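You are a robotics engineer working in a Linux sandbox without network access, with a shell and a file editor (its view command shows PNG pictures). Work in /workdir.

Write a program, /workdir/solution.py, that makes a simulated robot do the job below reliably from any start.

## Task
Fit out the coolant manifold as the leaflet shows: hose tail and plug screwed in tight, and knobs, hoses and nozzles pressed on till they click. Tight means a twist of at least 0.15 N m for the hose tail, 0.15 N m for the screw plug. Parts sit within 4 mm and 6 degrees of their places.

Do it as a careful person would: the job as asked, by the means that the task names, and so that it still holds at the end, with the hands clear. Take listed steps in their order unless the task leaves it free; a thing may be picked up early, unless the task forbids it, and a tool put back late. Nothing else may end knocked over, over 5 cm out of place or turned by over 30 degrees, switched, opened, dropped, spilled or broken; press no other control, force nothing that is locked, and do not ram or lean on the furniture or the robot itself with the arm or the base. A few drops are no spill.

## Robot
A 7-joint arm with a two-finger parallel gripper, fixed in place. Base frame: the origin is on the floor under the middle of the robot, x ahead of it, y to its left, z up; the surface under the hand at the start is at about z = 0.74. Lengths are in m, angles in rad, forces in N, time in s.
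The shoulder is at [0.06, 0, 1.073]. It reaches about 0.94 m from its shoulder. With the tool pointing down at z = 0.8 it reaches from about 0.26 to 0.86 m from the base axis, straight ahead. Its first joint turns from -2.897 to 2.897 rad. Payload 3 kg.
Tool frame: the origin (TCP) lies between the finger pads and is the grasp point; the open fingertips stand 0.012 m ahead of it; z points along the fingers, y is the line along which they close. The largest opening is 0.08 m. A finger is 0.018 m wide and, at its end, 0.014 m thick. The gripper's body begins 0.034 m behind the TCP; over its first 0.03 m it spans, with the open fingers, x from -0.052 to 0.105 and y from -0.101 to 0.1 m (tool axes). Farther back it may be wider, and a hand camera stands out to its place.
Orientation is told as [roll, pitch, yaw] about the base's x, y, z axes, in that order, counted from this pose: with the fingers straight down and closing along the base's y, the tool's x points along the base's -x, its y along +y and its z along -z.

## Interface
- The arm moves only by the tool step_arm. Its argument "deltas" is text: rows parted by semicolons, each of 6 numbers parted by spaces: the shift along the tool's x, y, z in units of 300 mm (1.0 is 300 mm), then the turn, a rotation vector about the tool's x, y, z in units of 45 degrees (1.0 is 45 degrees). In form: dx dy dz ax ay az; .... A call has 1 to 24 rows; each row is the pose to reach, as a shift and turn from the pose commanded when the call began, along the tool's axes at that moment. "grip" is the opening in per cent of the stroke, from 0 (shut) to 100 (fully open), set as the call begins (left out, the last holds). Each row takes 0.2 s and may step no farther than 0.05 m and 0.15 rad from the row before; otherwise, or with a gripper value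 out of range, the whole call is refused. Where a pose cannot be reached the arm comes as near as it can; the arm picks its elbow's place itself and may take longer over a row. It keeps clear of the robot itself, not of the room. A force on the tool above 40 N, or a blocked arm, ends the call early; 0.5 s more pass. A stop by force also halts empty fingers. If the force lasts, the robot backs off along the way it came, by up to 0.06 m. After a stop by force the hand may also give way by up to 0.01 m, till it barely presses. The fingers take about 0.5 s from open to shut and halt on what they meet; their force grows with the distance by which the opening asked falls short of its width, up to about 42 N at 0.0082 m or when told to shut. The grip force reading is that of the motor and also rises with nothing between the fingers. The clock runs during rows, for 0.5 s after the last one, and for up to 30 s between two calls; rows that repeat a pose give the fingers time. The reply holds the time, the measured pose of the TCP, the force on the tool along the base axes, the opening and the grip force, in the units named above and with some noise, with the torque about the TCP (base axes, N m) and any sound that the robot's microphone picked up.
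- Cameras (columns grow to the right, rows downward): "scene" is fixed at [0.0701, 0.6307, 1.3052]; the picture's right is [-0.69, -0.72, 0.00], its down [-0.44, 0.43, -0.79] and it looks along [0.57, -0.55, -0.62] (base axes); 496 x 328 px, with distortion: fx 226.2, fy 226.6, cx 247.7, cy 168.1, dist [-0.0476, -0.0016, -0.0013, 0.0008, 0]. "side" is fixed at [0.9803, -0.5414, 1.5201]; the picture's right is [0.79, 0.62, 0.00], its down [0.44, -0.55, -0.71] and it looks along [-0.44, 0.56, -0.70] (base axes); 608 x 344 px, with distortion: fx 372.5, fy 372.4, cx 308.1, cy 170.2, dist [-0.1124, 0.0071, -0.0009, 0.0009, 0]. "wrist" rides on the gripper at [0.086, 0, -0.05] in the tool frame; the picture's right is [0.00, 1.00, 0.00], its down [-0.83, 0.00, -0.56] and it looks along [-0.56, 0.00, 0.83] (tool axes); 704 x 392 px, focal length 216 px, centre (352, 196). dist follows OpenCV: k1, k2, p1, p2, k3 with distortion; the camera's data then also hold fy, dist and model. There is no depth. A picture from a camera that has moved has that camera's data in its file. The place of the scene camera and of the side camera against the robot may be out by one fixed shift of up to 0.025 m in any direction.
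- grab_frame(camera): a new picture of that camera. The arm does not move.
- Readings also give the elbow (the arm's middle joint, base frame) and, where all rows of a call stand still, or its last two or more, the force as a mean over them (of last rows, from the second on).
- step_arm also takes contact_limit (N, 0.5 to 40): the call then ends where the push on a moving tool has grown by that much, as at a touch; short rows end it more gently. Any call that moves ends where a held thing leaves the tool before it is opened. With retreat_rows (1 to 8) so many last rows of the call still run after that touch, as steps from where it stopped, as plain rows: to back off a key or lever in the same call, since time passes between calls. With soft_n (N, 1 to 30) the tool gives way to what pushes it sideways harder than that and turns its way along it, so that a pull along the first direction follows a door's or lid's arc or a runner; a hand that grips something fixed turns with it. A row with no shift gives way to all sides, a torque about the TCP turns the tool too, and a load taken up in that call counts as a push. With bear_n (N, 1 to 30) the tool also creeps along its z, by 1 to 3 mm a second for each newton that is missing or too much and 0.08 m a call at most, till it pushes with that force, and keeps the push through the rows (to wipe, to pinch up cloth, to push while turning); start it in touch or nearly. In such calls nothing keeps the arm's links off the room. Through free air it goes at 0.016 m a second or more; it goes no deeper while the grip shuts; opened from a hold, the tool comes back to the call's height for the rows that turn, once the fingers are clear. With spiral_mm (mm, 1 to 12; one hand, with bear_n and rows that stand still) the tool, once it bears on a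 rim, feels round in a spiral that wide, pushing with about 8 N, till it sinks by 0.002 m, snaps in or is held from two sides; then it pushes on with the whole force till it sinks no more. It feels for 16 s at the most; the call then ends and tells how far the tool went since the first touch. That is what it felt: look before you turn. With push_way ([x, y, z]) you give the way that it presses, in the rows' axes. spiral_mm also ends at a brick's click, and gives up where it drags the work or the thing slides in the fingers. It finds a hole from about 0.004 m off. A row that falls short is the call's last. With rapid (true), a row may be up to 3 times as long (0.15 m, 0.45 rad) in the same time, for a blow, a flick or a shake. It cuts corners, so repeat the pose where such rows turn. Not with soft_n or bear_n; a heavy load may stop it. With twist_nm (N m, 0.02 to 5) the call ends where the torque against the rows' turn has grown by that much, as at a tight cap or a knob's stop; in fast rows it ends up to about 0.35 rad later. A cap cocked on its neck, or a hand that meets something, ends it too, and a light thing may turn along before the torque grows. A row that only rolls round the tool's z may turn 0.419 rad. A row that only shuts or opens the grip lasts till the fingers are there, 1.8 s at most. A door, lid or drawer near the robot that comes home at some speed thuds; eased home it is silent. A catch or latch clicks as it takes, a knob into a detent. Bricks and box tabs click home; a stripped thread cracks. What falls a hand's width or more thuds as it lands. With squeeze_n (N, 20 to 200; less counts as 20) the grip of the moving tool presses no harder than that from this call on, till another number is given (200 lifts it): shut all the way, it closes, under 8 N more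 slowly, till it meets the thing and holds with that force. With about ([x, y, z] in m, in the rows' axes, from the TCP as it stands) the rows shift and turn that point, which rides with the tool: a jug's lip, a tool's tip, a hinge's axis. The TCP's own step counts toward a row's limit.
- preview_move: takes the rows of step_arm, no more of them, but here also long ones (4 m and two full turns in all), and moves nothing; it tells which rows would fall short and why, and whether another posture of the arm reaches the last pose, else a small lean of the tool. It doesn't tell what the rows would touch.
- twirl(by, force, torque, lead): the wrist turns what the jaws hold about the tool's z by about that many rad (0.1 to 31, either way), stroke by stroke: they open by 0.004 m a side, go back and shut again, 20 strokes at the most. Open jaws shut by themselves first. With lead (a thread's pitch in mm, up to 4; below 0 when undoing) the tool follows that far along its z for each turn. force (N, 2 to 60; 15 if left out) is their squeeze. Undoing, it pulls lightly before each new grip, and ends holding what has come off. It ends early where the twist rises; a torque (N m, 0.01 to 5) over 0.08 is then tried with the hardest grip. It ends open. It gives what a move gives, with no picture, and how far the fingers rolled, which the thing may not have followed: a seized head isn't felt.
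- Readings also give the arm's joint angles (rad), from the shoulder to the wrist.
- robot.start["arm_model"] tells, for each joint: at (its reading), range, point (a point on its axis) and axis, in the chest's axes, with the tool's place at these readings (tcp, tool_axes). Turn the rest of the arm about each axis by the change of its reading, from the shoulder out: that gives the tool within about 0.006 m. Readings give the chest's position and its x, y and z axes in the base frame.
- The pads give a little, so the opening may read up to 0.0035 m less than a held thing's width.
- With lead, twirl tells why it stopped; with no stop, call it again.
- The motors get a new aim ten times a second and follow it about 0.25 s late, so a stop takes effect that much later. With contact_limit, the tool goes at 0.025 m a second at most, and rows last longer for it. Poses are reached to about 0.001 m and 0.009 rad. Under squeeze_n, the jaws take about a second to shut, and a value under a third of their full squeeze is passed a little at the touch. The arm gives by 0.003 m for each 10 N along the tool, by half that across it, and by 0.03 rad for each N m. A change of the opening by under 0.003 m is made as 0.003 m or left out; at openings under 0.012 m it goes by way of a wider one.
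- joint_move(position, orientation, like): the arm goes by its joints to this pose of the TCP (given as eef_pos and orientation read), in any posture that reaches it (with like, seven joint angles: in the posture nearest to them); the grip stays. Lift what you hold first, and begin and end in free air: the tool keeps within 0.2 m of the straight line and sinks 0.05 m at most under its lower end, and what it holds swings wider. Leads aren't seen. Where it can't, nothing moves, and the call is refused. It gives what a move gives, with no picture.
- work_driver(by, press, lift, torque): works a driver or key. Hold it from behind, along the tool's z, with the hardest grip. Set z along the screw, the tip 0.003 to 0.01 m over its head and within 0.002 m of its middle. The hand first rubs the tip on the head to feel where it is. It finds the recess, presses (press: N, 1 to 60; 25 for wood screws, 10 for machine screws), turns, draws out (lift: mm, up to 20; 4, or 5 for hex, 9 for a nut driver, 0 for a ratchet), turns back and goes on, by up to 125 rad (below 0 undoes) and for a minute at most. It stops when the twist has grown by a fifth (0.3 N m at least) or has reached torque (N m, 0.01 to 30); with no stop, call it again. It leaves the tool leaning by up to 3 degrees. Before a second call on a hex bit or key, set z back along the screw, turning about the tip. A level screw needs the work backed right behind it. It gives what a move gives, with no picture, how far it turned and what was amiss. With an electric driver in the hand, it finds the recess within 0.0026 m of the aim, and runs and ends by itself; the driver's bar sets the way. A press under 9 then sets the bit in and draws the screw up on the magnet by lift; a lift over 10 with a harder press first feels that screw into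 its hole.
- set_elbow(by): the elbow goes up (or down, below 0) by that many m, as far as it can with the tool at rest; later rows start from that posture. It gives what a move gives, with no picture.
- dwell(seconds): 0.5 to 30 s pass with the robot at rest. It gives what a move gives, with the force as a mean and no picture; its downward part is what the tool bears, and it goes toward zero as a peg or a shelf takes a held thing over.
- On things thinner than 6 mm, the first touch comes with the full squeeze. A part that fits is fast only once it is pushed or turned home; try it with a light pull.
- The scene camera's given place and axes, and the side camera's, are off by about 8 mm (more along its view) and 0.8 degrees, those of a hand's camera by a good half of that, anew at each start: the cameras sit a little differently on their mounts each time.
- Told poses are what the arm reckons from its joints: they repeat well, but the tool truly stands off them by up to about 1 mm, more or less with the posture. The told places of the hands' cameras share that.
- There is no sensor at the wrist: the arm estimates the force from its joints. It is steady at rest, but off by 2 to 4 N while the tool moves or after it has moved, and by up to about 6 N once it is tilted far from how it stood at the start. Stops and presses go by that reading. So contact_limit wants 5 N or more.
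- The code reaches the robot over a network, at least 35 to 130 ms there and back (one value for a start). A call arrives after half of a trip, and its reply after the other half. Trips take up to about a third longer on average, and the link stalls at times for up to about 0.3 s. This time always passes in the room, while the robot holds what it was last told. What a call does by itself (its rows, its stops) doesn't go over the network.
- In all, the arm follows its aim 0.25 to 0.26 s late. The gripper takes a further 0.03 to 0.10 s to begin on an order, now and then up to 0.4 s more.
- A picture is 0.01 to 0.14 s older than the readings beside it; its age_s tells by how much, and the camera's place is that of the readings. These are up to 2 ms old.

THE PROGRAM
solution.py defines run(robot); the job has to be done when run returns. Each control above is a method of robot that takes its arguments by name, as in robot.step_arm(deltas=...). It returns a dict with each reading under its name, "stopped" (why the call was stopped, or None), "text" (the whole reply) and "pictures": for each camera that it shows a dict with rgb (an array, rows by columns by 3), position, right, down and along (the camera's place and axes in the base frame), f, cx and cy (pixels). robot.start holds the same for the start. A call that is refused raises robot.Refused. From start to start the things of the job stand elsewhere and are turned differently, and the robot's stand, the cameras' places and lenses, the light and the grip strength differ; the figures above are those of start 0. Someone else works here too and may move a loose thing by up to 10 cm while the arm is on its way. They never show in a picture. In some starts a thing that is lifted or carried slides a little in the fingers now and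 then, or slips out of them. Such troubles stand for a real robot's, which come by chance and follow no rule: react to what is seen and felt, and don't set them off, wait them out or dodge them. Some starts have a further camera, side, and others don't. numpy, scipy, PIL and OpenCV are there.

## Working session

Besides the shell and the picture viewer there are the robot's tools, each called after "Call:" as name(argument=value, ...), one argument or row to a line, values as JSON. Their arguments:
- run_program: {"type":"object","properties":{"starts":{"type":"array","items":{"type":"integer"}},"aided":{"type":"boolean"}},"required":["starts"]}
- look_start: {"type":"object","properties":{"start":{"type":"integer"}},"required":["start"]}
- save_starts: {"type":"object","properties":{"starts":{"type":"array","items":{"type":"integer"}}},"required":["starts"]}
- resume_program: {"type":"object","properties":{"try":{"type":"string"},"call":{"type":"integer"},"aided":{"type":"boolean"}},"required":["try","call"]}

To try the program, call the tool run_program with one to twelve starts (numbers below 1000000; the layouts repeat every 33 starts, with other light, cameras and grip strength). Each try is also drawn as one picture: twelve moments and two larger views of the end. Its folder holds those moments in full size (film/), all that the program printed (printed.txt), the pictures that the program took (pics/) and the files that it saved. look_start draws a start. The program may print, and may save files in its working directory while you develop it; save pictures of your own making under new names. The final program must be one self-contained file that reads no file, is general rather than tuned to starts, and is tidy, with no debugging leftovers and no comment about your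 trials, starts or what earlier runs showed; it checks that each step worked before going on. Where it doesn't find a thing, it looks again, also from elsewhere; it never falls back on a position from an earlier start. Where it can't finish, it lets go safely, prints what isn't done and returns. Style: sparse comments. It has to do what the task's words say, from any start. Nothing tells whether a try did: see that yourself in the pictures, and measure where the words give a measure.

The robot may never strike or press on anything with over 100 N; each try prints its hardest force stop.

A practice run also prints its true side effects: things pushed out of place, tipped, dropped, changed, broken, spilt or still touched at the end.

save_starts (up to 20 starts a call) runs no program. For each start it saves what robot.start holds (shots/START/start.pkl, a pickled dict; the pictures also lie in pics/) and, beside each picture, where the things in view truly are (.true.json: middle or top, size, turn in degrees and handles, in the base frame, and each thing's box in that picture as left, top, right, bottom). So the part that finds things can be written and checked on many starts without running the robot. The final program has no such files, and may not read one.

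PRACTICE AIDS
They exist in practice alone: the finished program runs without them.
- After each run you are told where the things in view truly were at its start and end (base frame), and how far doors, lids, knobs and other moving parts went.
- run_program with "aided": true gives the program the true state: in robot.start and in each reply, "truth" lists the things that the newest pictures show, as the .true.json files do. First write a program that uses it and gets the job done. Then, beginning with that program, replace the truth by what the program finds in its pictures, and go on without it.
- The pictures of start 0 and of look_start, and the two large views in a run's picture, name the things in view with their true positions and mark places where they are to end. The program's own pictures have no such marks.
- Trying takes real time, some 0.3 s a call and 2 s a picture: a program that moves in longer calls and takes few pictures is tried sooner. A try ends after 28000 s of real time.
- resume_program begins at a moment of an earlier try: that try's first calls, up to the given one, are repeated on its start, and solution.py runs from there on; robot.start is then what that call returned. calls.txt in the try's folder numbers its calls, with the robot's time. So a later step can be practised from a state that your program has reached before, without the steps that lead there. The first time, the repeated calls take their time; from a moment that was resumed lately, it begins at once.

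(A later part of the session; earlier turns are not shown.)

```bash
cd /workdir; grep -vE 'leaflet|calib|inhand|twirl|feel' runs/020_start14/log.txt | awk -F'[][]' '$2<1280 && $2>60' | cut -c1-190 | sed -n 9,200p
```

```text
[147] locate hose tail at [0.8819 0.2855 0.751 ] tilt 101.8 head -57 | err [-0.1 -0.5 -0. ] tilt 102 yaw 33.0 v [42, 43]
[147] DRAG hose tail at [0.8819 0.2855 0.751 ] tilt 101.8 head -57 | err [-0.1 -0.5 -0. ] tilt 102 yaw 33.0 [0.883  0.2943 0.7863] yaw 99 pitch -5 roll -28 shift [-10.  23.   0.] cpu 38
[164]   dragged [0.8721 0.3177 0.8044] yaw 99 pitch -5 roll -28
[185] found 11 of 11 cpu 13.6 views 9 52 missing []
[185]   truth hose tail [ 126. -305.  -21.] tilt 102
[190] locate hose tail at [0.8758 0.303  0.7512] tilt 102.1 head -56 | err [-0.2  0.   0.2] tilt 102 yaw 33.0 v [53, 54]
[190] DRAG hose tail at [0.8758 0.303  0.7512] tilt 102.1 head -56 | err [-0.2  0.   0.2] tilt 102 yaw 33.0 [0.874  0.3177 0.7851] yaw -49 pitch -5 roll 28 shift [-23.  10.   0.] cpu 52
[210]   dragged [0.8491 0.3281 0.8014] yaw -49 pitch -5 roll 28
[231] found 11 of 11 cpu 13.6 views 9 63 missing []
[231]   truth hose tail [ 106. -298.  -21.] tilt 102
[238] locate hose tail at [0.8566 0.2941 0.7509] tilt 102.0 head -71 | err [-0.4  0.1 -0.1] tilt 102 yaw -2.0 v [64, 65]
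[238] DRAG hose tail at [0.8566 0.2941 0.7509] tilt 102.0 head -71 | err [-0.4  0.1 -0.1] tilt 102 yaw -2.0 [0.8545 0.307  0.783 ] yaw 60 pitch -25 roll 0 shift [-18.  18.   0.] cpu 44
[257]   dragged [0.8367 0.3242 0.7994] yaw 60 pitch -25 roll 0
[280] found 11 of 11 cpu 15.3 views 9 74 missing []
[280]   truth hose tail [ 103. -278.  -21.] tilt 102
[288] locate hose tail at [0.8411 0.3059 0.7512] tilt 102.5 head -72 | err [ 0.1 -0.1  0.2] tilt 102 yaw -1.0 v [75, 76]
[288] pick [0.8399 0.316  0.7647] yaw 50 pitch -20 roll 0 w 31.0 open 38.0 foot [-1.6 11.6  9.7] axis [ 33.7 -56.2] merit 4 rough
[307] put_down pitch -20.0 -inf | ledge -20.0 -inf
[324]   released hose tail at [0.4733 0.189  0.7529] tilt 102.0 head -70 | err [ -0.7   1.  -23.1] tilt 112 yaw -27.0 cpu 9
[331] locate hose tail at [0.4758 0.1877 0.7513] tilt 101.3 head -74 | err [-0.2 -0.3  0.3] tilt 102 yaw -4.0 v [80, 81]
[331] pick [0.4804 0.1713 0.7576] yaw 106 pitch -26 roll -0 w 12.6 open 25.6 foot [-34.6   0.   19.1] axis [75.  0.] merit 153 
[343] put_down pitch 70.0 116 | ledge 70.0 96
[360]   released hose tail at [0.4727 0.1899 0.7629] tilt 0.0 head -9 | err [ -0.3   0.9 -26.1] tilt 6 yaw 88.0 cpu 1
[366] locate hose tail at [0.4713 0.1932 0.763 ] tilt 0.0 head -2 | err [-0.7  0.2  0. ] tilt 0 yaw 88.0 v [85, 86]
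[366] pick [0.4713 0.1932 0.7605] yaw -2 pitch -0 roll 0 w 28.8 open 41.8 foot [-0.   0.  20.5] axis [-0.  0.] merit 32 
[384] DROP hose tail row 9 of 23 [-131.   -3.   68.]
[386] !! forced drop
[386] RECOVER [0.4806 0.3344 0.8799] yaw 60 pitch -0 roll 0 gap 0.0 stale False
[411] found 11 of 11 cpu 17.6 views 9 97 missing []
[411]   truth hose tail [-192.  -73.  -21.] tilt 102
[411] !! SKIP ['hose tail']
[419] locate plug at [0.9244 0.129  0.7491] tilt 180.0 head 0 | err [ 0.4 -0.   0.1] tilt 180 yaw 169.0 v [98, 99, 100]
[419] DRAG plug at [0.9244 0.129  0.7491] tilt 180.0 head 0 | err [ 0.4 -0.   0.1] tilt 180 yaw 169.0 [0.9192 0.1385 0.7762] yaw 25 pitch -35 roll 12 shift [-31. -74.   0.] cpu 4
[437]   dragged [0.8881 0.065  0.7924] yaw 25 pitch -35 roll 12
[460] found 10 of 10 cpu 16.9 views 9 109 missing []
[460]   truth plug [ -38. -492.  -23.] tilt 180
[470] locate plug at [0.8928 0.0545 0.7491] tilt 180.0 head -0 | err [-0.2 -0.5  0.1] tilt 180 yaw 168.0 v [110, 111, 112, 113]
[470] pick [0.8912 0.0516 0.7574] yaw -120 pitch 50 roll -0 w 25.8 open 38.8 foot [ 2.7 -0.   2.1] axis [-50.   0.] merit 76 
[489] put_down pitch -32.5 55 | ledge -37.5 38
[509]   released plug at [0.4727 0.1889 0.7528] tilt 90.0 head 82 | err [  0.7   1.9 -25.2] tilt 97 yaw -5.0 cpu 5
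[516] locate plug at [0.4687 0.1857 0.7528] tilt 89.3 head 82 | err [-0.3 -0.3 -0.2] tilt 90 yaw -8.0 v [117, 118]
[516] pick [0.4699 0.1945 0.759 ] yaw 82 pitch 44 roll -0 w 25.8 open 38.8 foot [ 8.5 -0.  17. ] axis [-45.   0.] merit 146 
[528]    ~ step_arm t 1338.1 None stopped in row 2: the force on the tool passed its limit at 44 N (the readings are from after the stop); the commanded pose is now the measured one
[528] !! the arm was stopped: stopped in row 2: the force on the tool passed its limit at 44 N (the readings are from after the stop); the commanded pose is now the measured one
[528] RECOVER [0.4708 0.1965 0.7618] yaw 82 pitch 43 roll -0 gap 38.8 stale False
[553] found 10 of 10 cpu 17.0 views 9 128 missing []
[553]   truth plug [-245. -100.  -19.] tilt 90
[558] locate plug at [0.4688 0.1857 0.7524] tilt 88.9 head 83 | err [-0.2 -0.3 -0.6] tilt 90 yaw -8.0 v [129, 130]
[558] pick [0.4699 0.1946 0.7586] yaw 83 pitch 44 roll -0 w 25.8 open 38.8 foot [ 8.5  0.  17. ] axis [-45.   0.] merit 146 
[574] put_down pitch -35.0 112 | ledge -45.0 104
[592]   released plug at [0.3949 0.3242 0.7489] tilt 0.0 head 99 | err [  0.9   0.2 -26.1] tilt 11 yaw -23.0 cpu 1
[599] locate plug at [0.395  0.3222 0.7492] tilt 0.0 head 0 | err [ 0.  -0.8  0.2] tilt 0 yaw -24.0 v [134, 135]
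[599] pick [0.395  0.3222 0.7607] yaw 0 pitch 0 roll 0 w 25.8 open 38.8 foot [-0.   0.  20.5] axis [-0.  0.] merit 32 
[613] DROP plug row 6 of 18 [-111.  -22.   29.]
[615] !! forced drop
[615] RECOVER [0.508  0.3343 0.8411] yaw 54 pitch 0 roll -0 gap 0.0 stale False
[640] found 10 of 10 cpu 17.3 views 9 146 missing []
[640]   truth plug [-136.   -2.  -22.] tilt 38
[645] locate plug at [0.479  0.3323 0.7504] tilt 93.2 head 169 | err [3.  0.3 0.4] tilt 38 yaw 9.0 v [147, 148]
[645] pick [0.4708 0.3339 0.758 ] yaw -11 pitch -23 roll -0 w 25.8 open 38.8 foot [-13.2   0.   13.3] axis [70. -0.] merit 141 
[649] !! the plug has shifted
[649] RECOVER [0.4707 0.3332 0.7969] yaw -11 pitch -23 roll -0 gap 39.1 stale False
[658] locate plug at [0.4789 0.333  0.7506] tilt 93.7 head -170 | err [2.9 1.  0.6] tilt 38 yaw 9.0 v [150, 151]
[658] pick [0.4707 0.3316 0.758 ] yaw 10 pitch -24 roll -0 w 25.8 open 38.8 foot [-13.2   0.   13.3] axis [70.  0.] merit 141 
[675] put_down pitch -12.5 64 | ledge 70.0 94
[695]   released plug at [0.8068 0.1243 0.7729] tilt 0.0 head 84 | err [ -0.2  -3.7 -30.1] tilt 132 yaw 86.0 cpu 2
[703] locate plug at [0.8033 0.1145 0.7669] tilt 0.0 head 83 | err [-0.7 -0.5 -6.1] tilt 180 yaw 72.0 v [155, 156]
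[703] pick [0.8033 0.1145 0.7784] yaw 23 pitch -0 roll 0 w 25.8 open 38.8 foot [ 0.   0.  20.5] axis [0. 0.] merit 32 
[740]   spiral [0.6507 0.3488 0.7854] [-0.0003, -0.0004, -0.0003]
[757] sits True 0.97 off [-0.3  0.1 -0.2] plug at [0.6502 0.3504 0.7747] tilt 1.2 head -179 | err [-0.8  0.4 -6.3] tilt 180 yaw -169.0
[757] !! the plug is not home
[757] RECOVER [0.6502 0.3503 0.8589] yaw 165 pitch 0 roll 0 gap 79.8 stale False
[764] locate plug at [0.6502 0.3504 0.7746] tilt 0.0 head -0 | err [-0.8  0.4 -6.4] tilt 180 yaw -169.0 v [162, 163]
[764] pick [0.6502 0.3504 0.7861] yaw -45 pitch -0 roll 0 w 25.8 open 38.8 foot [ 0.   0.  20.5] axis [0. 0.] merit 29 
[808]   spiral [0.6513 0.3494 0.7858] [0.0006, -0.0002, -0.0006]
[825] sits True 1.00 off [-0.8  3.5 -0.4] plug at [0.6473 0.3524 0.7746] tilt 0.3 head 165 | err [-0.7  0.4 -6.4] tilt 180 yaw 11.0
[825] !! the plug is not home
[825] RECOVER [0.6504 0.3502 0.8593] yaw 165 pitch -0 roll 0 gap 80.2 stale False
[828] !! SKIP ['plug']
[833] locate knob at [0.8337 0.228  0.7728] tilt 0.0 head 0 | err [-0.3  0.  -0.2] tilt 0 yaw -31.0 v [169, 170]
[833] pick [0.8337 0.228  0.7788] yaw 15 pitch -6 roll 0 w 29.0 open 42.0 foot [ 1.6  0.  14.9] axis [-6.  0.] merit 29 
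[851] DROP knob row 8 of 13 [ -8. -33.  50.]
[853] !! forced drop
[853] RECOVER [0.5892 0.4006 0.8619] yaw 38 pitch -6 roll -0 gap 0.0 stale False
[878] found 9 of 9 cpu 8.1 views 9 181 missing []
[883] locate knob at [0.764  0.1971 0.7728] tilt 0.0 head -0 | err [-0.   0.1 -0.2] tilt 0 yaw -45.0 v [182, 183]
[883] pick [0.764  0.1971 0.7788] yaw 60 pitch -0 roll 0 w 29.0 open 42.0 foot [-0. -0. 15.] axis [-0. -0.] merit 33 
[923]    ~ step_arm t 2506.6 snap None
[934] sits True 0.97 off [-0.1 -0.1  0.4] knob at [0.5175 0.4537 0.7893] tilt 0.6 head -15 | err [-227.5  204.7   16.3] tilt 0 yaw -60.0
[934]  knob fitted
[938] locate knob at [0.7442 0.2492 0.7732] tilt 0.0 head -0 | err [-0.8  0.2  0.2] tilt 0 yaw -60.0 v [189, 190]
[938] pick [0.7442 0.2492 0.7792] yaw 15 pitch -0 roll 0 w 29.0 open 42.0 foot [-0.  0. 15.] axis [-0.  0.] merit 34 
[953] DROP knob row 6 of 9 [-20. -29.  52.]
[955] !! forced drop
[955] RECOVER [0.577  0.3956 0.8636] yaw 42 pitch 0 roll 0 gap 0.0 stale False
[980] found 8 of 8 cpu 11.3 views 9 201 missing []
[986] locate knob at [0.5326 0.3936 0.7487] tilt 180.0 head -0 | err [-212.4  144.6  -24.3] tilt 0 yaw -60.0 v [202, 203]
[986] pick [0.5305 0.3915 0.7589] yaw 45 pitch -30 roll 0 w 29.0 open 42.0 foot [-2.  -0.   2.5] axis [30. -0.] merit 89 
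[1005] put_down pitch 52.5 54 | ledge 60.0 43
[1026]   released knob at [0.3958 0.3241 0.7544] tilt 90.0 head -51 | err [-349.2   75.1  -18.6] tilt 0 yaw -60.0 cpu 5
[1035] locate knob at [0.74   0.3357 0.7492] tilt 180.0 head -0 | err [ -5.   86.7 -23.8] tilt 0 yaw -60.0 v [207, 208]
[1035] DRAG knob at [0.74   0.3357 0.7492] tilt 180.0 head -0 | err [ -5.   86.7 -23.8] tilt 0 yaw -60.0 [0.7409 0.341  0.7726] yaw 80 pitch -15 roll 0 shift [-18.  18.   0.] cpu 3
[1054]   dragged [0.7232 0.359  0.788 ] yaw 80 pitch -15 roll 0
[1078] found 8 of 8 cpu 12.0 views 9 217 missing []
[1078]   truth knob [-196.   52.  -18.] tilt 85
[1078]   truth knob [  52. -161.  -23.] tilt 180
[1083] locate knob at [0.3959 0.3279 0.7541] tilt 85.4 head -48 | err [-0.1 -0.1  0.1] tilt 85 yaw -145.0 v [218, 219]
[1083] pick [0.4012 0.322  0.7597] yaw 132 pitch -30 roll -0 w 29.0 open 42.0 foot [-11.5  -0.   14. ] axis [55. -0.] merit 156 
[1088]    ~ step_arm t 2846.1 None stopped in row 9: the force on the tool changed by as much as was asked; the commanded pose now lies on the row's line, as far along as the tool got
[1088] !! the arm was stopped: stopped in row 9: the force on the tool changed by as much as was asked; the commanded pose now lies on the row's line, as far along as the tool got
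[1088] RECOVER [0.4026 0.3219 0.7711] yaw 132 pitch -30 roll -0 gap 41.4 stale False
[1114] found 8 of 8 cpu 11.4 views 9 229 missing []
[1114]   truth knob [-196.   52.  -18.] tilt 85
[1114]   truth knob [  52. -161.  -23.] tilt 180
[1119] locate knob at [0.396  0.3277 0.7544] tilt 85.2 head -48 | err [ 0.  -0.3  0.4] tilt 85 yaw -145.0 v [230, 231]
[1119] pick [0.4014 0.3218 0.76  ] yaw 132 pitch -30 roll -0 w 29.0 open 42.0 foot [-11.5  -0.   14. ] axis [55. -0.] merit 156 
[1127]    ~ step_arm t 2935.6 None stopped in row 9: the force on the tool changed by as much as was asked; the commanded pose now lies on the row's line, as far along as the tool got
[1127] !! the arm was stopped: stopped in row 9: the force on the tool changed by as much as was asked; the commanded pose now lies on the row's line, as far along as the tool got
[1127] RECOVER [0.4014 0.3227 0.7697] yaw 132 pitch -30 roll 0 gap 41.4 stale False
[1153] found 8 of 8 cpu 12.7 views 9 241 missing []
[1153]   truth knob [-196.   52.  -18.] tilt 85
[1153]   truth knob [  52. -161.  -23.] tilt 180
[1158] locate knob at [0.3958 0.3277 0.7547] tilt 85.8 head -49 | err [-0.2 -0.3  0.7] tilt 85 yaw -145.0 v [242, 243]
[1158] pick [0.4012 0.3217 0.7602] yaw 131 pitch -31 roll 0 w 29.0 open 42.0 foot [-11.5  -0.   14. ] axis [55.  0.] merit 156 
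[1166]    ~ step_arm t 3026.4 None stopped in row 9: the force on the tool changed by as much as was asked; the commanded pose now lies on the row's line, as far along as the tool got
[1166] !! the arm was stopped: stopped in row 9: the force on the tool changed by as much as was asked; the commanded pose now lies on the row's line, as far along as the tool got
[1166] RECOVER [0.4017 0.3219 0.7712] yaw 131 pitch -30 roll 0 gap 41.4 stale False
[1192] found 8 of 8 cpu 9.2 views 9 253 missing []
[1192]   truth knob [-196.   52.  -18.] tilt 85
[1192]   truth knob [  52. -161.  -23.] tilt 180
[1197] locate knob at [0.3958 0.3279 0.7539] tilt 85.7 head -48 | err [-0.2 -0.1 -0.1] tilt 85 yaw -145.0 v [254, 255]
[1197] pick [0.4012 0.3219 0.7594] yaw 132 pitch -31 roll -0 w 29.0 open 42.0 foot [-11.5  -0.   14. ] axis [55.  0.] merit 155 
[1205]    ~ step_arm t 3113.1 None stopped in row 9: the force on the tool changed by as much as was asked; the commanded pose now lies on the row's line, as far along as the tool got
[1205] !! the arm was stopped: stopped in row 9: the force on the tool changed by as much as was asked; the commanded pose now lies on the row's line, as far along as the tool got
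[1205] RECOVER [0.4018 0.3236 0.7699] yaw 132 pitch -30 roll -0 gap 41.4 stale False
[1231] found 8 of 8 cpu 8.1 views 9 265 missing []
[1231]   truth knob [-196.   52.  -18.] tilt 85
[1231]   truth knob [  52. -161.  -23.] tilt 180
[1236] locate knob at [0.3963 0.3277 0.7545] tilt 86.4 head -49 | err [ 0.3 -0.3  0.5] tilt 85 yaw -145.0 v [266, 267]
[1236] pick [0.4013 0.3219 0.7602] yaw 131 pitch -26 roll -0 w 29.0 open 42.0 foot [-12.1   0.   13. ] axis [60.  0.] merit 155 
[1252] put_down pitch 52.5 114 | ledge 60.0 103
[1270]   released knob at [0.395  0.3239 0.7489] tilt 0.0 head -111 | err [  1.    0.9 -27.1] tilt 7 yaw 103.0 cpu 0
[1270] !! SKIP ['knob', 'knob']
[1276] locate short hose at [0.4388 0.6295 0.8003] tilt 0.0 head 0 | err [-0.2 -0.5  0.3] tilt 0 yaw -45.0 v [271, 272]
[1276] pick [0.4388 0.6295 0.8123] yaw 135 pitch -12 roll 0 w 23.8 open 36.8 foot [10. -0. 47.] axis [-12.   0.] merit 25 
```

```bash
cd /workdir; f(){ grep -E '!!|DROP|DRAG|truth|fitted|raised|~.*stopped|missing \[.+\]' $1 | grep -v 'forced drop' | grep -v twirl | cut -c1-165; }; f runs/020_start14/log.txt | awk -F'[][]' '$2>1280'; echo; f runs/020_start33/log.txt
```

```text
[1294] DROP short hose row 12 of 18 [26. 89. 94.]
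[1321]   truth short hose [-50. 177. -20.] tilt 91
[1346] DROP medium hose row 14 of 20 [  3.  31. 160.]
[1372]   truth medium hose [ 2. 23. 20.] tilt 102
[1372]   truth short hose [-50. 177. -20.] tilt 91
[1394] DROP long hose row 9 of 16 [ 28.  33. 199.]
[1420]   truth medium hose [ 2. 23. 20.] tilt 102
[1420]   truth short hose [-50. 177. -20.] tilt 91
[1485]  long hose fitted
[1602]    ~ step_arm t 3926.5 None stopped in row 3: the force on the tool passed its limit at 41 N (the readings are from after the stop); the commanded pose is now
[1602] !! the arm was stopped: stopped in row 3: the force on the tool passed its limit at 41 N (the readings are from after the stop); the commanded pose is now the
[1607]    ~ step_arm t 3937.6 None stopped in row 3: the force on the tool passed its limit at 40 N (the readings are from after the stop); the commanded pose is now
[1607] !! the arm was stopped: stopped in row 3: the force on the tool passed its limit at 40 N (the readings are from after the stop); the commanded pose is now the
[1614]    ~ step_arm t 3950.1 None stopped in row 2: the force on the tool passed its limit at 46 N (the readings are from after the stop); the commanded pose is now
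[1614] !! the arm was stopped: stopped in row 2: the force on the tool passed its limit at 46 N (the readings are from after the stop); the commanded pose is now the
[1621]    ~ step_arm t 3963.8 None stopped in row 2: the force on the tool passed its limit at 46 N (the readings are from after the stop); the commanded pose is now
[1621] !! the arm was stopped: stopped in row 2: the force on the tool passed its limit at 46 N (the readings are from after the stop); the commanded pose is now the
[1628]    ~ step_arm t 3975.2 None stopped in row 2: the force on the tool passed its limit at 49 N (the readings are from after the stop); the commanded pose is now
[1628] !! the arm was stopped: stopped in row 2: the force on the tool passed its limit at 49 N (the readings are from after the stop); the commanded pose is now the
[1635]    ~ step_arm t 3988.2 None stopped in row 3: the force on the tool passed its limit at 40 N (the readings are from after the stop); the commanded pose is now
[1635] !! the arm was stopped: stopped in row 3: the force on the tool passed its limit at 40 N (the readings are from after the stop); the commanded pose is now the
[1644]    ~ step_arm t 4003.4 None stopped in row 2: the force on the tool passed its limit at 44 N (the readings are from after the stop); the commanded pose is now
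[1645]    ~ step_arm t 4004.5 None stopped in row 3: the force on the tool passed its limit at 43 N (the readings are from after the stop); the commanded pose is now
[1674]   truth medium hose [-242.  -51.  -21.] tilt 90
[1674]   truth short hose [-226.  230.  -20.] tilt 91
[1733] DROP short hose row 2 of 17 [-217.  237.  121.]
[1759]   truth medium hose [-242.  -51.  -21.] tilt 90
[1759]   truth short hose [-272.  207.  -20.] tilt 91
[1855]  short hose fitted
[1911] DROP medium hose row 4 of 28 [-204.  -43.  161.]
[1937]   raised medium hose at [0.3808 0.1839 0.7528] tilt 89.8 head -145 | err [-0.2 -0.1  0.8] tilt 91 yaw 125.0 cpu 1.4
[1937]   truth medium hose [-308.  -39.  -20.] tilt 91
[2078]  medium hose fitted
[2100] DROP round nozzle row 5 of 18 [-132.   85.   80.]
[2125]   truth round nozzle [-162.    2.  -22.] tilt 103
[2224]  round nozzle fitted
[2240] DROP flat nozzle row 9 of 15 [ -3.  84. 160.]
[2265]   truth flat nozzle [ 20. 232.   1.] tilt 102
[2410]  flat nozzle fitted
[2426] DROP bent nozzle row 16 of 24 [-68.  29. 177.]
[2451]   truth bent nozzle [-89. -43. -22.] tilt 103
[2587]  bent nozzle fitted
[2594] !! real 4296 s, 2594 calls, 506 views, left 0

[23]   truth hose tail [116. -10. -18.] tilt 102
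[140] DROP hose tail row 7 of 15 [-67.  46.  68.]
[164]   truth hose tail [-178.  -38.  -19.] tilt 102
[187]    ~ step_arm t 377.2 None stopped in row 4: the held thing left the tool; the commanded pose is now the measured one
[187] !! the arm was stopped: stopped in row 4: the held thing left the tool; the commanded pose is now the measured one
[211]   truth hose tail [-78. -59. -19.] tilt 102
[283]    ~ step_arm t 566.7 None stopped in row 4: it sank and bears again, or is held from two sides; the commanded pose is now the measured one
[296]  hose tail fitted
[318] DROP plug row 2 of 13 [ -72. -332.   42.]
[342]   truth plug [ -97. -406.  -20.] tilt 38
[547]    ~ step_arm t 1167.4 None stopped in row 4: it sank and bears again, or is held from two sides; the commanded pose is now the measured one
[560]  plug fitted
[577] DROP knob row 0 of 13 [  -5. -222.   62.]
[652]  knob fitted
[670] DROP knob row 11 of 14 [-19. -24.  52.]
[695]   truth knob [-11. -67.  19.] tilt 132
[752]  knob fitted
[760] !! the knob has shifted
[903] DROP knob row 3 of 17 [-120.  -52.   26.]
[927]   truth knob [-146.  -55.  -21.] tilt 0
[981]  knob fitted
[1002] DROP short hose row 1 of 20 [ 46. 224. 120.]
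[1026]   raised flat nozzle at [0.631  0.2996 0.7881] tilt 0.0 head -179 | err [ 0.  -1.4 -0.9] tilt 0 yaw -90.0 cpu 2.6
[1026]   raised round nozzle at [0.6113 0.2766 0.7724] tilt 103.2 head 176 | err [ 0.3 -0.4 -1.6] tilt 103 yaw 95.0 cpu 1.0
[1026]   truth short hose [ 26. 274.   5.] tilt 91
[1050]    ~ step_arm t 2221.0 thud stopped in row 14: the held thing left the tool; the commanded pose is now the measured one
[1050] !! the arm was stopped: stopped in row 14: the held thing left the tool; the commanded pose is now the measured one
[1072]   raised flat nozzle at [0.631  0.2997 0.7878] tilt 0.0 head 180 | err [-0.  -1.3 -1.2] tilt 0 yaw -90.0 cpu 4.4
[1072]   raised round nozzle at [0.6114 0.2766 0.7721] tilt 103.1 head 177 | err [ 0.4 -0.4 -1.9] tilt 103 yaw 95.0 cpu 1.2
[1072]   truth medium hose [-257.  194.  -18.] tilt 91
[1072]   truth short hose [ 26. 274.   5.] tilt 91
[1097] DROP long hose row 2 of 14 [ 41. 211. 174.]
[1121]   raised flat nozzle at [0.6312 0.2999 0.7883] tilt 0.0 head -179 | err [ 0.2 -1.1 -0.7] tilt 0 yaw -90.0 cpu 3.1
[1121]   raised round nozzle at [0.6112 0.2765 0.7719] tilt 103.4 head 177 | err [ 0.2 -0.5 -2.1] tilt 103 yaw 95.0 cpu 1.4
[1121]   truth long hose [ 27. 171. -19.] tilt 90
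[1121]   truth medium hose [-257.  194.  -18.] tilt 91
[1121]   truth short hose [ 36. 287.   6.] tilt 91
[1222]  short hose fitted
[1275] DROP medium hose row 2 of 13 [-156.  160.  136.]
[1300]   raised flat nozzle at [0.6311 0.2998 0.7878] tilt 0.0 head -179 | err [ 0.1 -1.2 -1.2] tilt 0 yaw -90.0 cpu 2.9
[1300]   raised round nozzle at [0.6113 0.2765 0.7722] tilt 103.3 head 177 | err [ 0.3 -0.5 -1.8] tilt 103 yaw 95.0 cpu 1.3
[1300]   truth long hose [ 27. 171. -19.] tilt 90
[1300]   truth medium hose [-135.  219.  -18.] tilt 91
[1397]  medium hose fitted
[1418]    ~ step_arm t 2919.1 None stopped in row 4: the held thing left the tool; the commanded pose is now the measured one
[1418] !! the arm was stopped: stopped in row 4: the held thing left the tool; the commanded pose is now the measured one
[1442]   raised flat nozzle at [0.6307 0.2996 0.7877] tilt 0.0 head 179 | err [-0.3 -1.4 -1.3] tilt 0 yaw -90.0 cpu 3.2
[1442]   raised round nozzle at [0.6113 0.2764 0.7724] tilt 102.6 head 177 | err [ 0.3 -0.6 -1.6] tilt 103 yaw 95.0 cpu 1.5
[1442]   truth long hose [ 27. 168. -18.] tilt 90
[1508] DROP long hose row 0 of 10 [-161.   50.  176.]
[1532]   raised flat nozzle at [0.631  0.2996 0.7879] tilt 0.0 head 180 | err [ 0.  -1.4 -1.1] tilt 0 yaw -90.0 cpu 2.7
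[1532]   raised round nozzle at [0.6112 0.2765 0.7722] tilt 102.4 head 176 | err [ 0.2 -0.5 -1.8] tilt 103 yaw 95.0 cpu 1.4
[1593]  long hose fitted
[1733] DROP round nozzle row 12 of 29 [-182. -211.   99.]
[1758]   truth round nozzle [-302. -342.  -20.] tilt 103
[1856]  round nozzle fitted
[1885] !! the flat nozzle stayed behind
[1907] DROP flat nozzle row 3 of 19 [-107.  301.  111.]
[1930]   truth flat nozzle [-175.  366.  -21.] tilt 102
[2017]  flat nozzle fitted
[2040] DROP bent nozzle row 12 of 24 [-82. 142. 156.]
[2065]   truth bent nozzle [-141.  220.  -20.] tilt 103
[2158] !! the bent nozzle is not home
[2193]    ~ step_arm t 4326.7 None stopped in row 2: the force on the tool passed its limit at 49 N (the readings are from after the stop); the commanded pose is now
[2207]  bent nozzle fitted
[2214] !! real 3070 s, 2214 calls, 405 views, left 0
```

```bash
cd /workdir; g(){ grep -vE 'leaflet|calib' $1 | awk -F'[][]' -v a=$2 -v b=$3 '$2>=a && $2<=b' | cut -c1-175; }; g runs/020_start14/log.txt 1545 1660; echo; g runs/020_start33/log.txt 342 530 | grep -E 'locate|pick|released|put_down'; echo;  g runs/020_start33/log.txt 2105 2207
```

```text
[1554]   inhand v327 [ 64 200] foot [-53.2   0.3 -27.7] axis [56.1 -0.2] gap 21.3  err [ 0.1 -0.1  0.5] tilt 102 yaw 162.0
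[1554] put_down pitch 35.0 63 | ledge 35.0 43
[1558]   inhand v328 [ 90 213] foot [-53.   -0.4 -28.2] axis [55.9  0.2] gap 21.3  err [-0.2 -0.1  1. ] tilt 90 yaw 148.0
[1566]   feel 4.5 n=7 -0.2,-0.5,2.1:-1,-1,-1 0.4,0.6,-0.1:0,1,1 -0.6,-0.3,-2.8:0,-0,0
[1572]   feel 4.5 n=6 -0.4,-0.3,3.7:-1,-3,-2 -0.3,-0.2,3.6:-2,-4,2 -0.3,-0.1,3.6:-2,-3,8
[1576]   released medium hose at [0.4362 0.222  0.7518] tilt 90.0 head -123 | err [ -1.8  -2.  -25.2] tilt 90 yaw 148.0 cpu 6
[1582] locate short hose at [0.4112 0.5178 0.7524] tilt 91.0 head -132 | err [ 0.2 -1.2  0.4] tilt 91 yaw 139.0 v [329, 330]
[1582] pick [0.4091 0.5143 0.7611] yaw 90 pitch 10 roll -0 w 41.0 open 48.0 foot [-31.4 -26.    2.7] axis [47.2 41.6] merit 8 rough
[1599]   inhand v332 [  0 137] foot [-37.3 -26.    0.7] axis [47.2 41.6] gap 22.0  err [-0.  -0.9  9.5] tilt 56 yaw -160.0
[1599] put_down pitch 10.0 -inf | ledge 10.0 -inf
[1602]    ~ step_arm t 3926.5 None stopped in row 3: the force on the tool passed its limit at 41 N (the readings are from after the stop); the commanded pose is now the measu
[1602] !! the arm was stopped: stopped in row 3: the force on the tool passed its limit at 41 N (the readings are from after the stop); the commanded pose is now the measured 
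[1602] RECOVER [0.2527 0.4568 0.7987] yaw 92 pitch 10 roll 0 gap 21.3 stale False
[1606]   inhand v333 [  7 138] foot [-37.3 -26.    0.7] axis [47.2 41.6] gap 21.3  err [ 1.5  7.7 13.2] tilt 23 yaw -139.0
[1606] put_down pitch 10.0 -inf | ledge 10.0 -inf
[1607]    ~ step_arm t 3937.6 None stopped in row 3: the force on the tool passed its limit at 40 N (the readings are from after the stop); the commanded pose is now the measu
[1607] !! the arm was stopped: stopped in row 3: the force on the tool passed its limit at 40 N (the readings are from after the stop); the commanded pose is now the measured 
[1607] RECOVER [0.2514 0.4549 0.798 ] yaw 92 pitch 10 roll -0 gap 21.3 stale True
[1611]   inhand v334 [  4 138] foot [-37.3 -26.    0.7] axis [47.2 41.6] gap 21.3  err [ 1.4  8.7 12.5] tilt 24 yaw -139.0
[1611] put_down pitch 10.0 -inf | ledge 10.0 -inf
[1613]   inhand v335 [  5 137] foot [-37.3 -26.    0.7] axis [47.2 41.6] gap 21.3  err [ 2.   8.1 10.7] tilt 24 yaw -139.0
[1614]    ~ step_arm t 3950.1 None stopped in row 2: the force on the tool passed its limit at 46 N (the readings are from after the stop); the commanded pose is now the measu
[1614] !! the arm was stopped: stopped in row 2: the force on the tool passed its limit at 46 N (the readings are from after the stop); the commanded pose is now the measured 
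[1614] RECOVER [0.2524 0.4567 0.7944] yaw 92 pitch 10 roll -0 gap 21.3 stale True
[1618]   inhand v336 [  4 136] foot [-37.3 -26.    0.7] axis [47.2 41.6] gap 21.3  err [1.4 9.1 8.9] tilt 24 yaw -140.0
[1618] put_down pitch 10.0 -inf | ledge 10.0 -inf
[1620]   inhand v337 [  5 135] foot [-37.3 -26.    0.7] axis [47.2 41.6] gap 21.3  err [1.5 8.6 8.6] tilt 25 yaw -141.0
[1621]    ~ step_arm t 3963.8 None stopped in row 2: the force on the tool passed its limit at 46 N (the readings are from after the stop); the commanded pose is now the measu
[1621] !! the arm was stopped: stopped in row 2: the force on the tool passed its limit at 46 N (the readings are from after the stop); the commanded pose is now the measured 
[1621] RECOVER [0.2524 0.4564 0.793 ] yaw 91 pitch 10 roll -0 gap 21.3 stale True
[1625]   inhand v338 [  4 137] foot [-37.3 -26.    0.7] axis [47.2 41.6] gap 21.3  err [1.8 9.7 8.3] tilt 24 yaw -141.0
[1625] put_down pitch 10.0 -inf | ledge 10.0 -inf
[1627]   inhand v339 [  4 137] foot [-37.3 -26.    0.7] axis [47.2 41.6] gap 21.3  err [1.6 9.7 7.1] tilt 25 yaw -141.0
[1628]    ~ step_arm t 3975.2 None stopped in row 2: the force on the tool passed its limit at 49 N (the readings are from after the stop); the commanded pose is now the measu
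[1628] !! the arm was stopped: stopped in row 2: the force on the tool passed its limit at 49 N (the readings are from after the stop); the commanded pose is now the measured 
[1628] RECOVER [0.2519 0.4564 0.7906] yaw 91 pitch 10 roll 0 gap 21.3 stale True
[1632]   inhand v340 [  4 134] foot [-37.3 -26.    0.7] axis [47.2 41.6] gap 21.3  err [1.8 9.8 4.8] tilt 23 yaw -142.0
[1632] put_down pitch 10.0 -inf | ledge 10.0 -inf
[1634]   inhand v341 [  2 137] foot [-37.3 -26.    0.7] axis [47.2 41.6] gap 21.3  err [ 1.9 10.7  3.3] tilt 23 yaw -143.0
[1635]    ~ step_arm t 3988.2 None stopped in row 3: the force on the tool passed its limit at 40 N (the readings are from after the stop); the commanded pose is now the measu
[1635] !! the arm was stopped: stopped in row 3: the force on the tool passed its limit at 40 N (the readings are from after the stop); the commanded pose is now the measured 
[1635] RECOVER [0.252  0.4567 0.7892] yaw 92 pitch 10 roll 0 gap 21.7 stale True
[1639]   inhand v342 [  9 131] foot [-37.3 -26.    0.7] axis [47.2 41.6] gap 21.3  err [1.9 9.8 3.7] tilt 24 yaw -143.0
[1639] put_down pitch 10.0 -inf | ledge 10.0 -inf
[1641]   inhand v343 [  1 140] foot [-37.3 -26.    0.7] axis [47.2 41.6] gap 21.7  err [ 1.8 10.3  2.7] tilt 23 yaw -143.0
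[1644]    ~ step_arm t 4003.4 None stopped in row 2: the force on the tool passed its limit at 44 N (the readings are from after the stop); the commanded pose is now the measu
[1644]   feel 4.5 n=2 0.1,1.2,21.7:0,0,0 0.4,1.6,21.6:4,9,-35
[1644]   feel 4.5 n=0 
[1645]    ~ step_arm t 4004.5 None stopped in row 3: the force on the tool passed its limit at 43 N (the readings are from after the stop); the commanded pose is now the measu
[1650]   released short hose at [0.2546 0.4683 0.7518] tilt 90.0 head -130 | err [  3.6  13.3 -26.2] tilt 23 yaw -143.0 cpu 5

[346] locate plug at [ 0.5621 -0.4041  0.7506] tilt 83.5 head -134 | err [1.1 2.9 0.6] tilt 38 yaw 90.0 v [81, 82]
[346] pick [ 0.5566 -0.4097  0.7565] yaw 46 pitch -29 roll -0 w 25.8 open 38.8 foot [-11.5   0.   14. ] axis [55. -0.] merit 157 
[363] put_down pitch 52.5 119 | ledge 55.0 103
[381]   released plug at [ 0.4581 -0.2004  0.7472] tilt 0.0 head -174 | err [  2.1   0.6 -27.8] tilt 113 yaw 140.0 cpu 1
[386] locate plug at [ 0.4569 -0.2032  0.7509] tilt 90.6 head -155 | err [ 4.9  1.8 -2.1] tilt 90 yaw 115.0 v [86, 87]
[386] pick [ 0.4484 -0.2071  0.7582] yaw 25 pitch -31 roll -0 w 25.8 open 38.8 foot [-12.1   0.   15.5] axis [60.  0.] merit 147 
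[404] put_down pitch 52.5 114 | ledge 60.0 103
[424]   released plug at [ 0.4586 -0.2014  0.7472] tilt 0.0 head -173 | err [ -0.4  -1.4 -31.8] tilt 172 yaw 130.0 cpu 1
[429] locate plug at [ 0.4544 -0.2001  0.7472] tilt 180.0 head 0 | err [ 0.4 -0.1 -1.8] tilt 180 yaw 130.0 v [91, 92]
[429] pick [ 0.4568 -0.2024  0.7555] yaw -45 pitch 50 roll 0 w 25.8 open 38.8 foot [2.7 0.  2.1] axis [-50.   0.] merit 76 
[446] put_down pitch -32.5 53 | ledge -35.0 35
[465]   released plug at [ 0.4589 -0.201   0.7511] tilt 90.0 head 36 | err [  2.9  -0.  -26.9] tilt 98 yaw -177.0 cpu 5
[470] locate plug at [ 0.4519 -0.2016  0.7513] tilt 88.7 head 35 | err [-0.1 -0.6 -1.7] tilt 90 yaw -56.0 v [96, 97]
[470] pick [ 0.4591 -0.1965  0.7575] yaw 35 pitch 44 roll -0 w 25.8 open 38.8 foot [ 8.5  0.  17. ] axis [-45.  -0.] merit 147 
[485] put_down pitch -35.0 112 | ledge -45.0 104
[504]   released plug at [ 0.458  -0.2008  0.7472] tilt 0.0 head 172 | err [  1.    0.2 -26.8] tilt 12 yaw 25.0 cpu 1
[509] locate plug at [ 0.4544 -0.2031  0.7471] tilt 0.0 head 172 | err [ 0.4 -0.1 -1.9] tilt 0 yaw 24.0 v [101, 102]
[509] pick [ 0.4544 -0.2031  0.7586] yaw -113 pitch 0 roll 0 w 25.8 open 38.8 foot [-0.  -0.  20.5] axis [-0. -0.] merit 32 

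[2109] locate bent nozzle at [0.6072 0.3834 0.7844] tilt 0.0 head 104 | err [ 1.2 -0.6 -1.6] tilt 0 yaw 16.0 v [390, 391]
[2109] pick [0.6002 0.3816 0.778 ] yaw 14 pitch -0 roll -0 w 23.6 open 36.6 foot [ 0.  0. 15.] axis [0. 0.] merit 31 
[2125]   inhand v393 [148 175] foot [-0.5  0.2 15.8] axis [-0.  0.] gap 23.0  err [ 1.6 -0.7 -2.6] tilt 1 yaw 17.0
[2129]   inhand v394 [127 176] foot [-1.3 -0.  17.4] axis [-0.  0.] gap 22.7  err [-1.4 -1.8 -1.6] tilt 2 yaw -77.0
[2145]   feel 9 n=11 0.3,-0.7,7.3:-0,-2,6 0.2,-0.8,5.8:-0,-2,7 0.3,-0.8,5.4:-2,-2,10
[2149]    ~ step_arm t 4256.7 snap None
[2149]   feel 35 n=4 0.1,-0.9,6.9:0,-4,14 0.3,-0.9,6.4:-1,-2,17 0.0,-0.7,2.5:-0,-1,13
[2158] sits False 0.93 off [ 0.2 -0.2  1.7] bent nozzle at [ 0.6798 -0.063   0.9411] tilt 0.4 head 13 | err [-0.2 -1.  -0.9] tilt 0 yaw -77.0
[2158] !! the bent nozzle is not home
[2158] RECOVER [ 0.6777 -0.063   1.0348] yaw 120 pitch 0 roll 0 gap 80.0 stale False
[2163] locate bent nozzle at [ 0.6797 -0.0632  0.9407] tilt 0.0 head 13 | err [-0.3 -1.2 -1.3] tilt 0 yaw -77.0 v [397, 398]
[2163] pick [ 0.6781 -0.0562  0.9342] yaw 73 pitch -0 roll -0 w 23.6 open 36.6 foot [-0. -0. 15.] axis [-0. -0.] merit 34 
[2183]   feel 9 n=5 -0.1,-0.1,1.5:-1,-1,6 -0.1,-0.2,1.5:-2,0,8 -0.1,-0.2,1.5:0,-1,11
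[2192]   feel 35 n=9 0.0,-0.1,3.2:-3,0,32 0.0,-0.1,3.1:-3,0,33 0.2,-0.4,2.3:-2,1,35
[2193]    ~ step_arm t 4326.7 None stopped in row 2: the force on the tool passed its limit at 49 N (the readings are from after the stop); the commanded pose is now the measu
[2199]   pull True
[2207] sits True 0.96 off [ 0.5 -0.2  1.5] bent nozzle at [ 0.6781 -0.0631  0.9409] tilt 1.4 head 0 | err [ 0.1 -1.1 -1.1] tilt 1 yaw -90.0
[2207]  bent nozzle fitted
```

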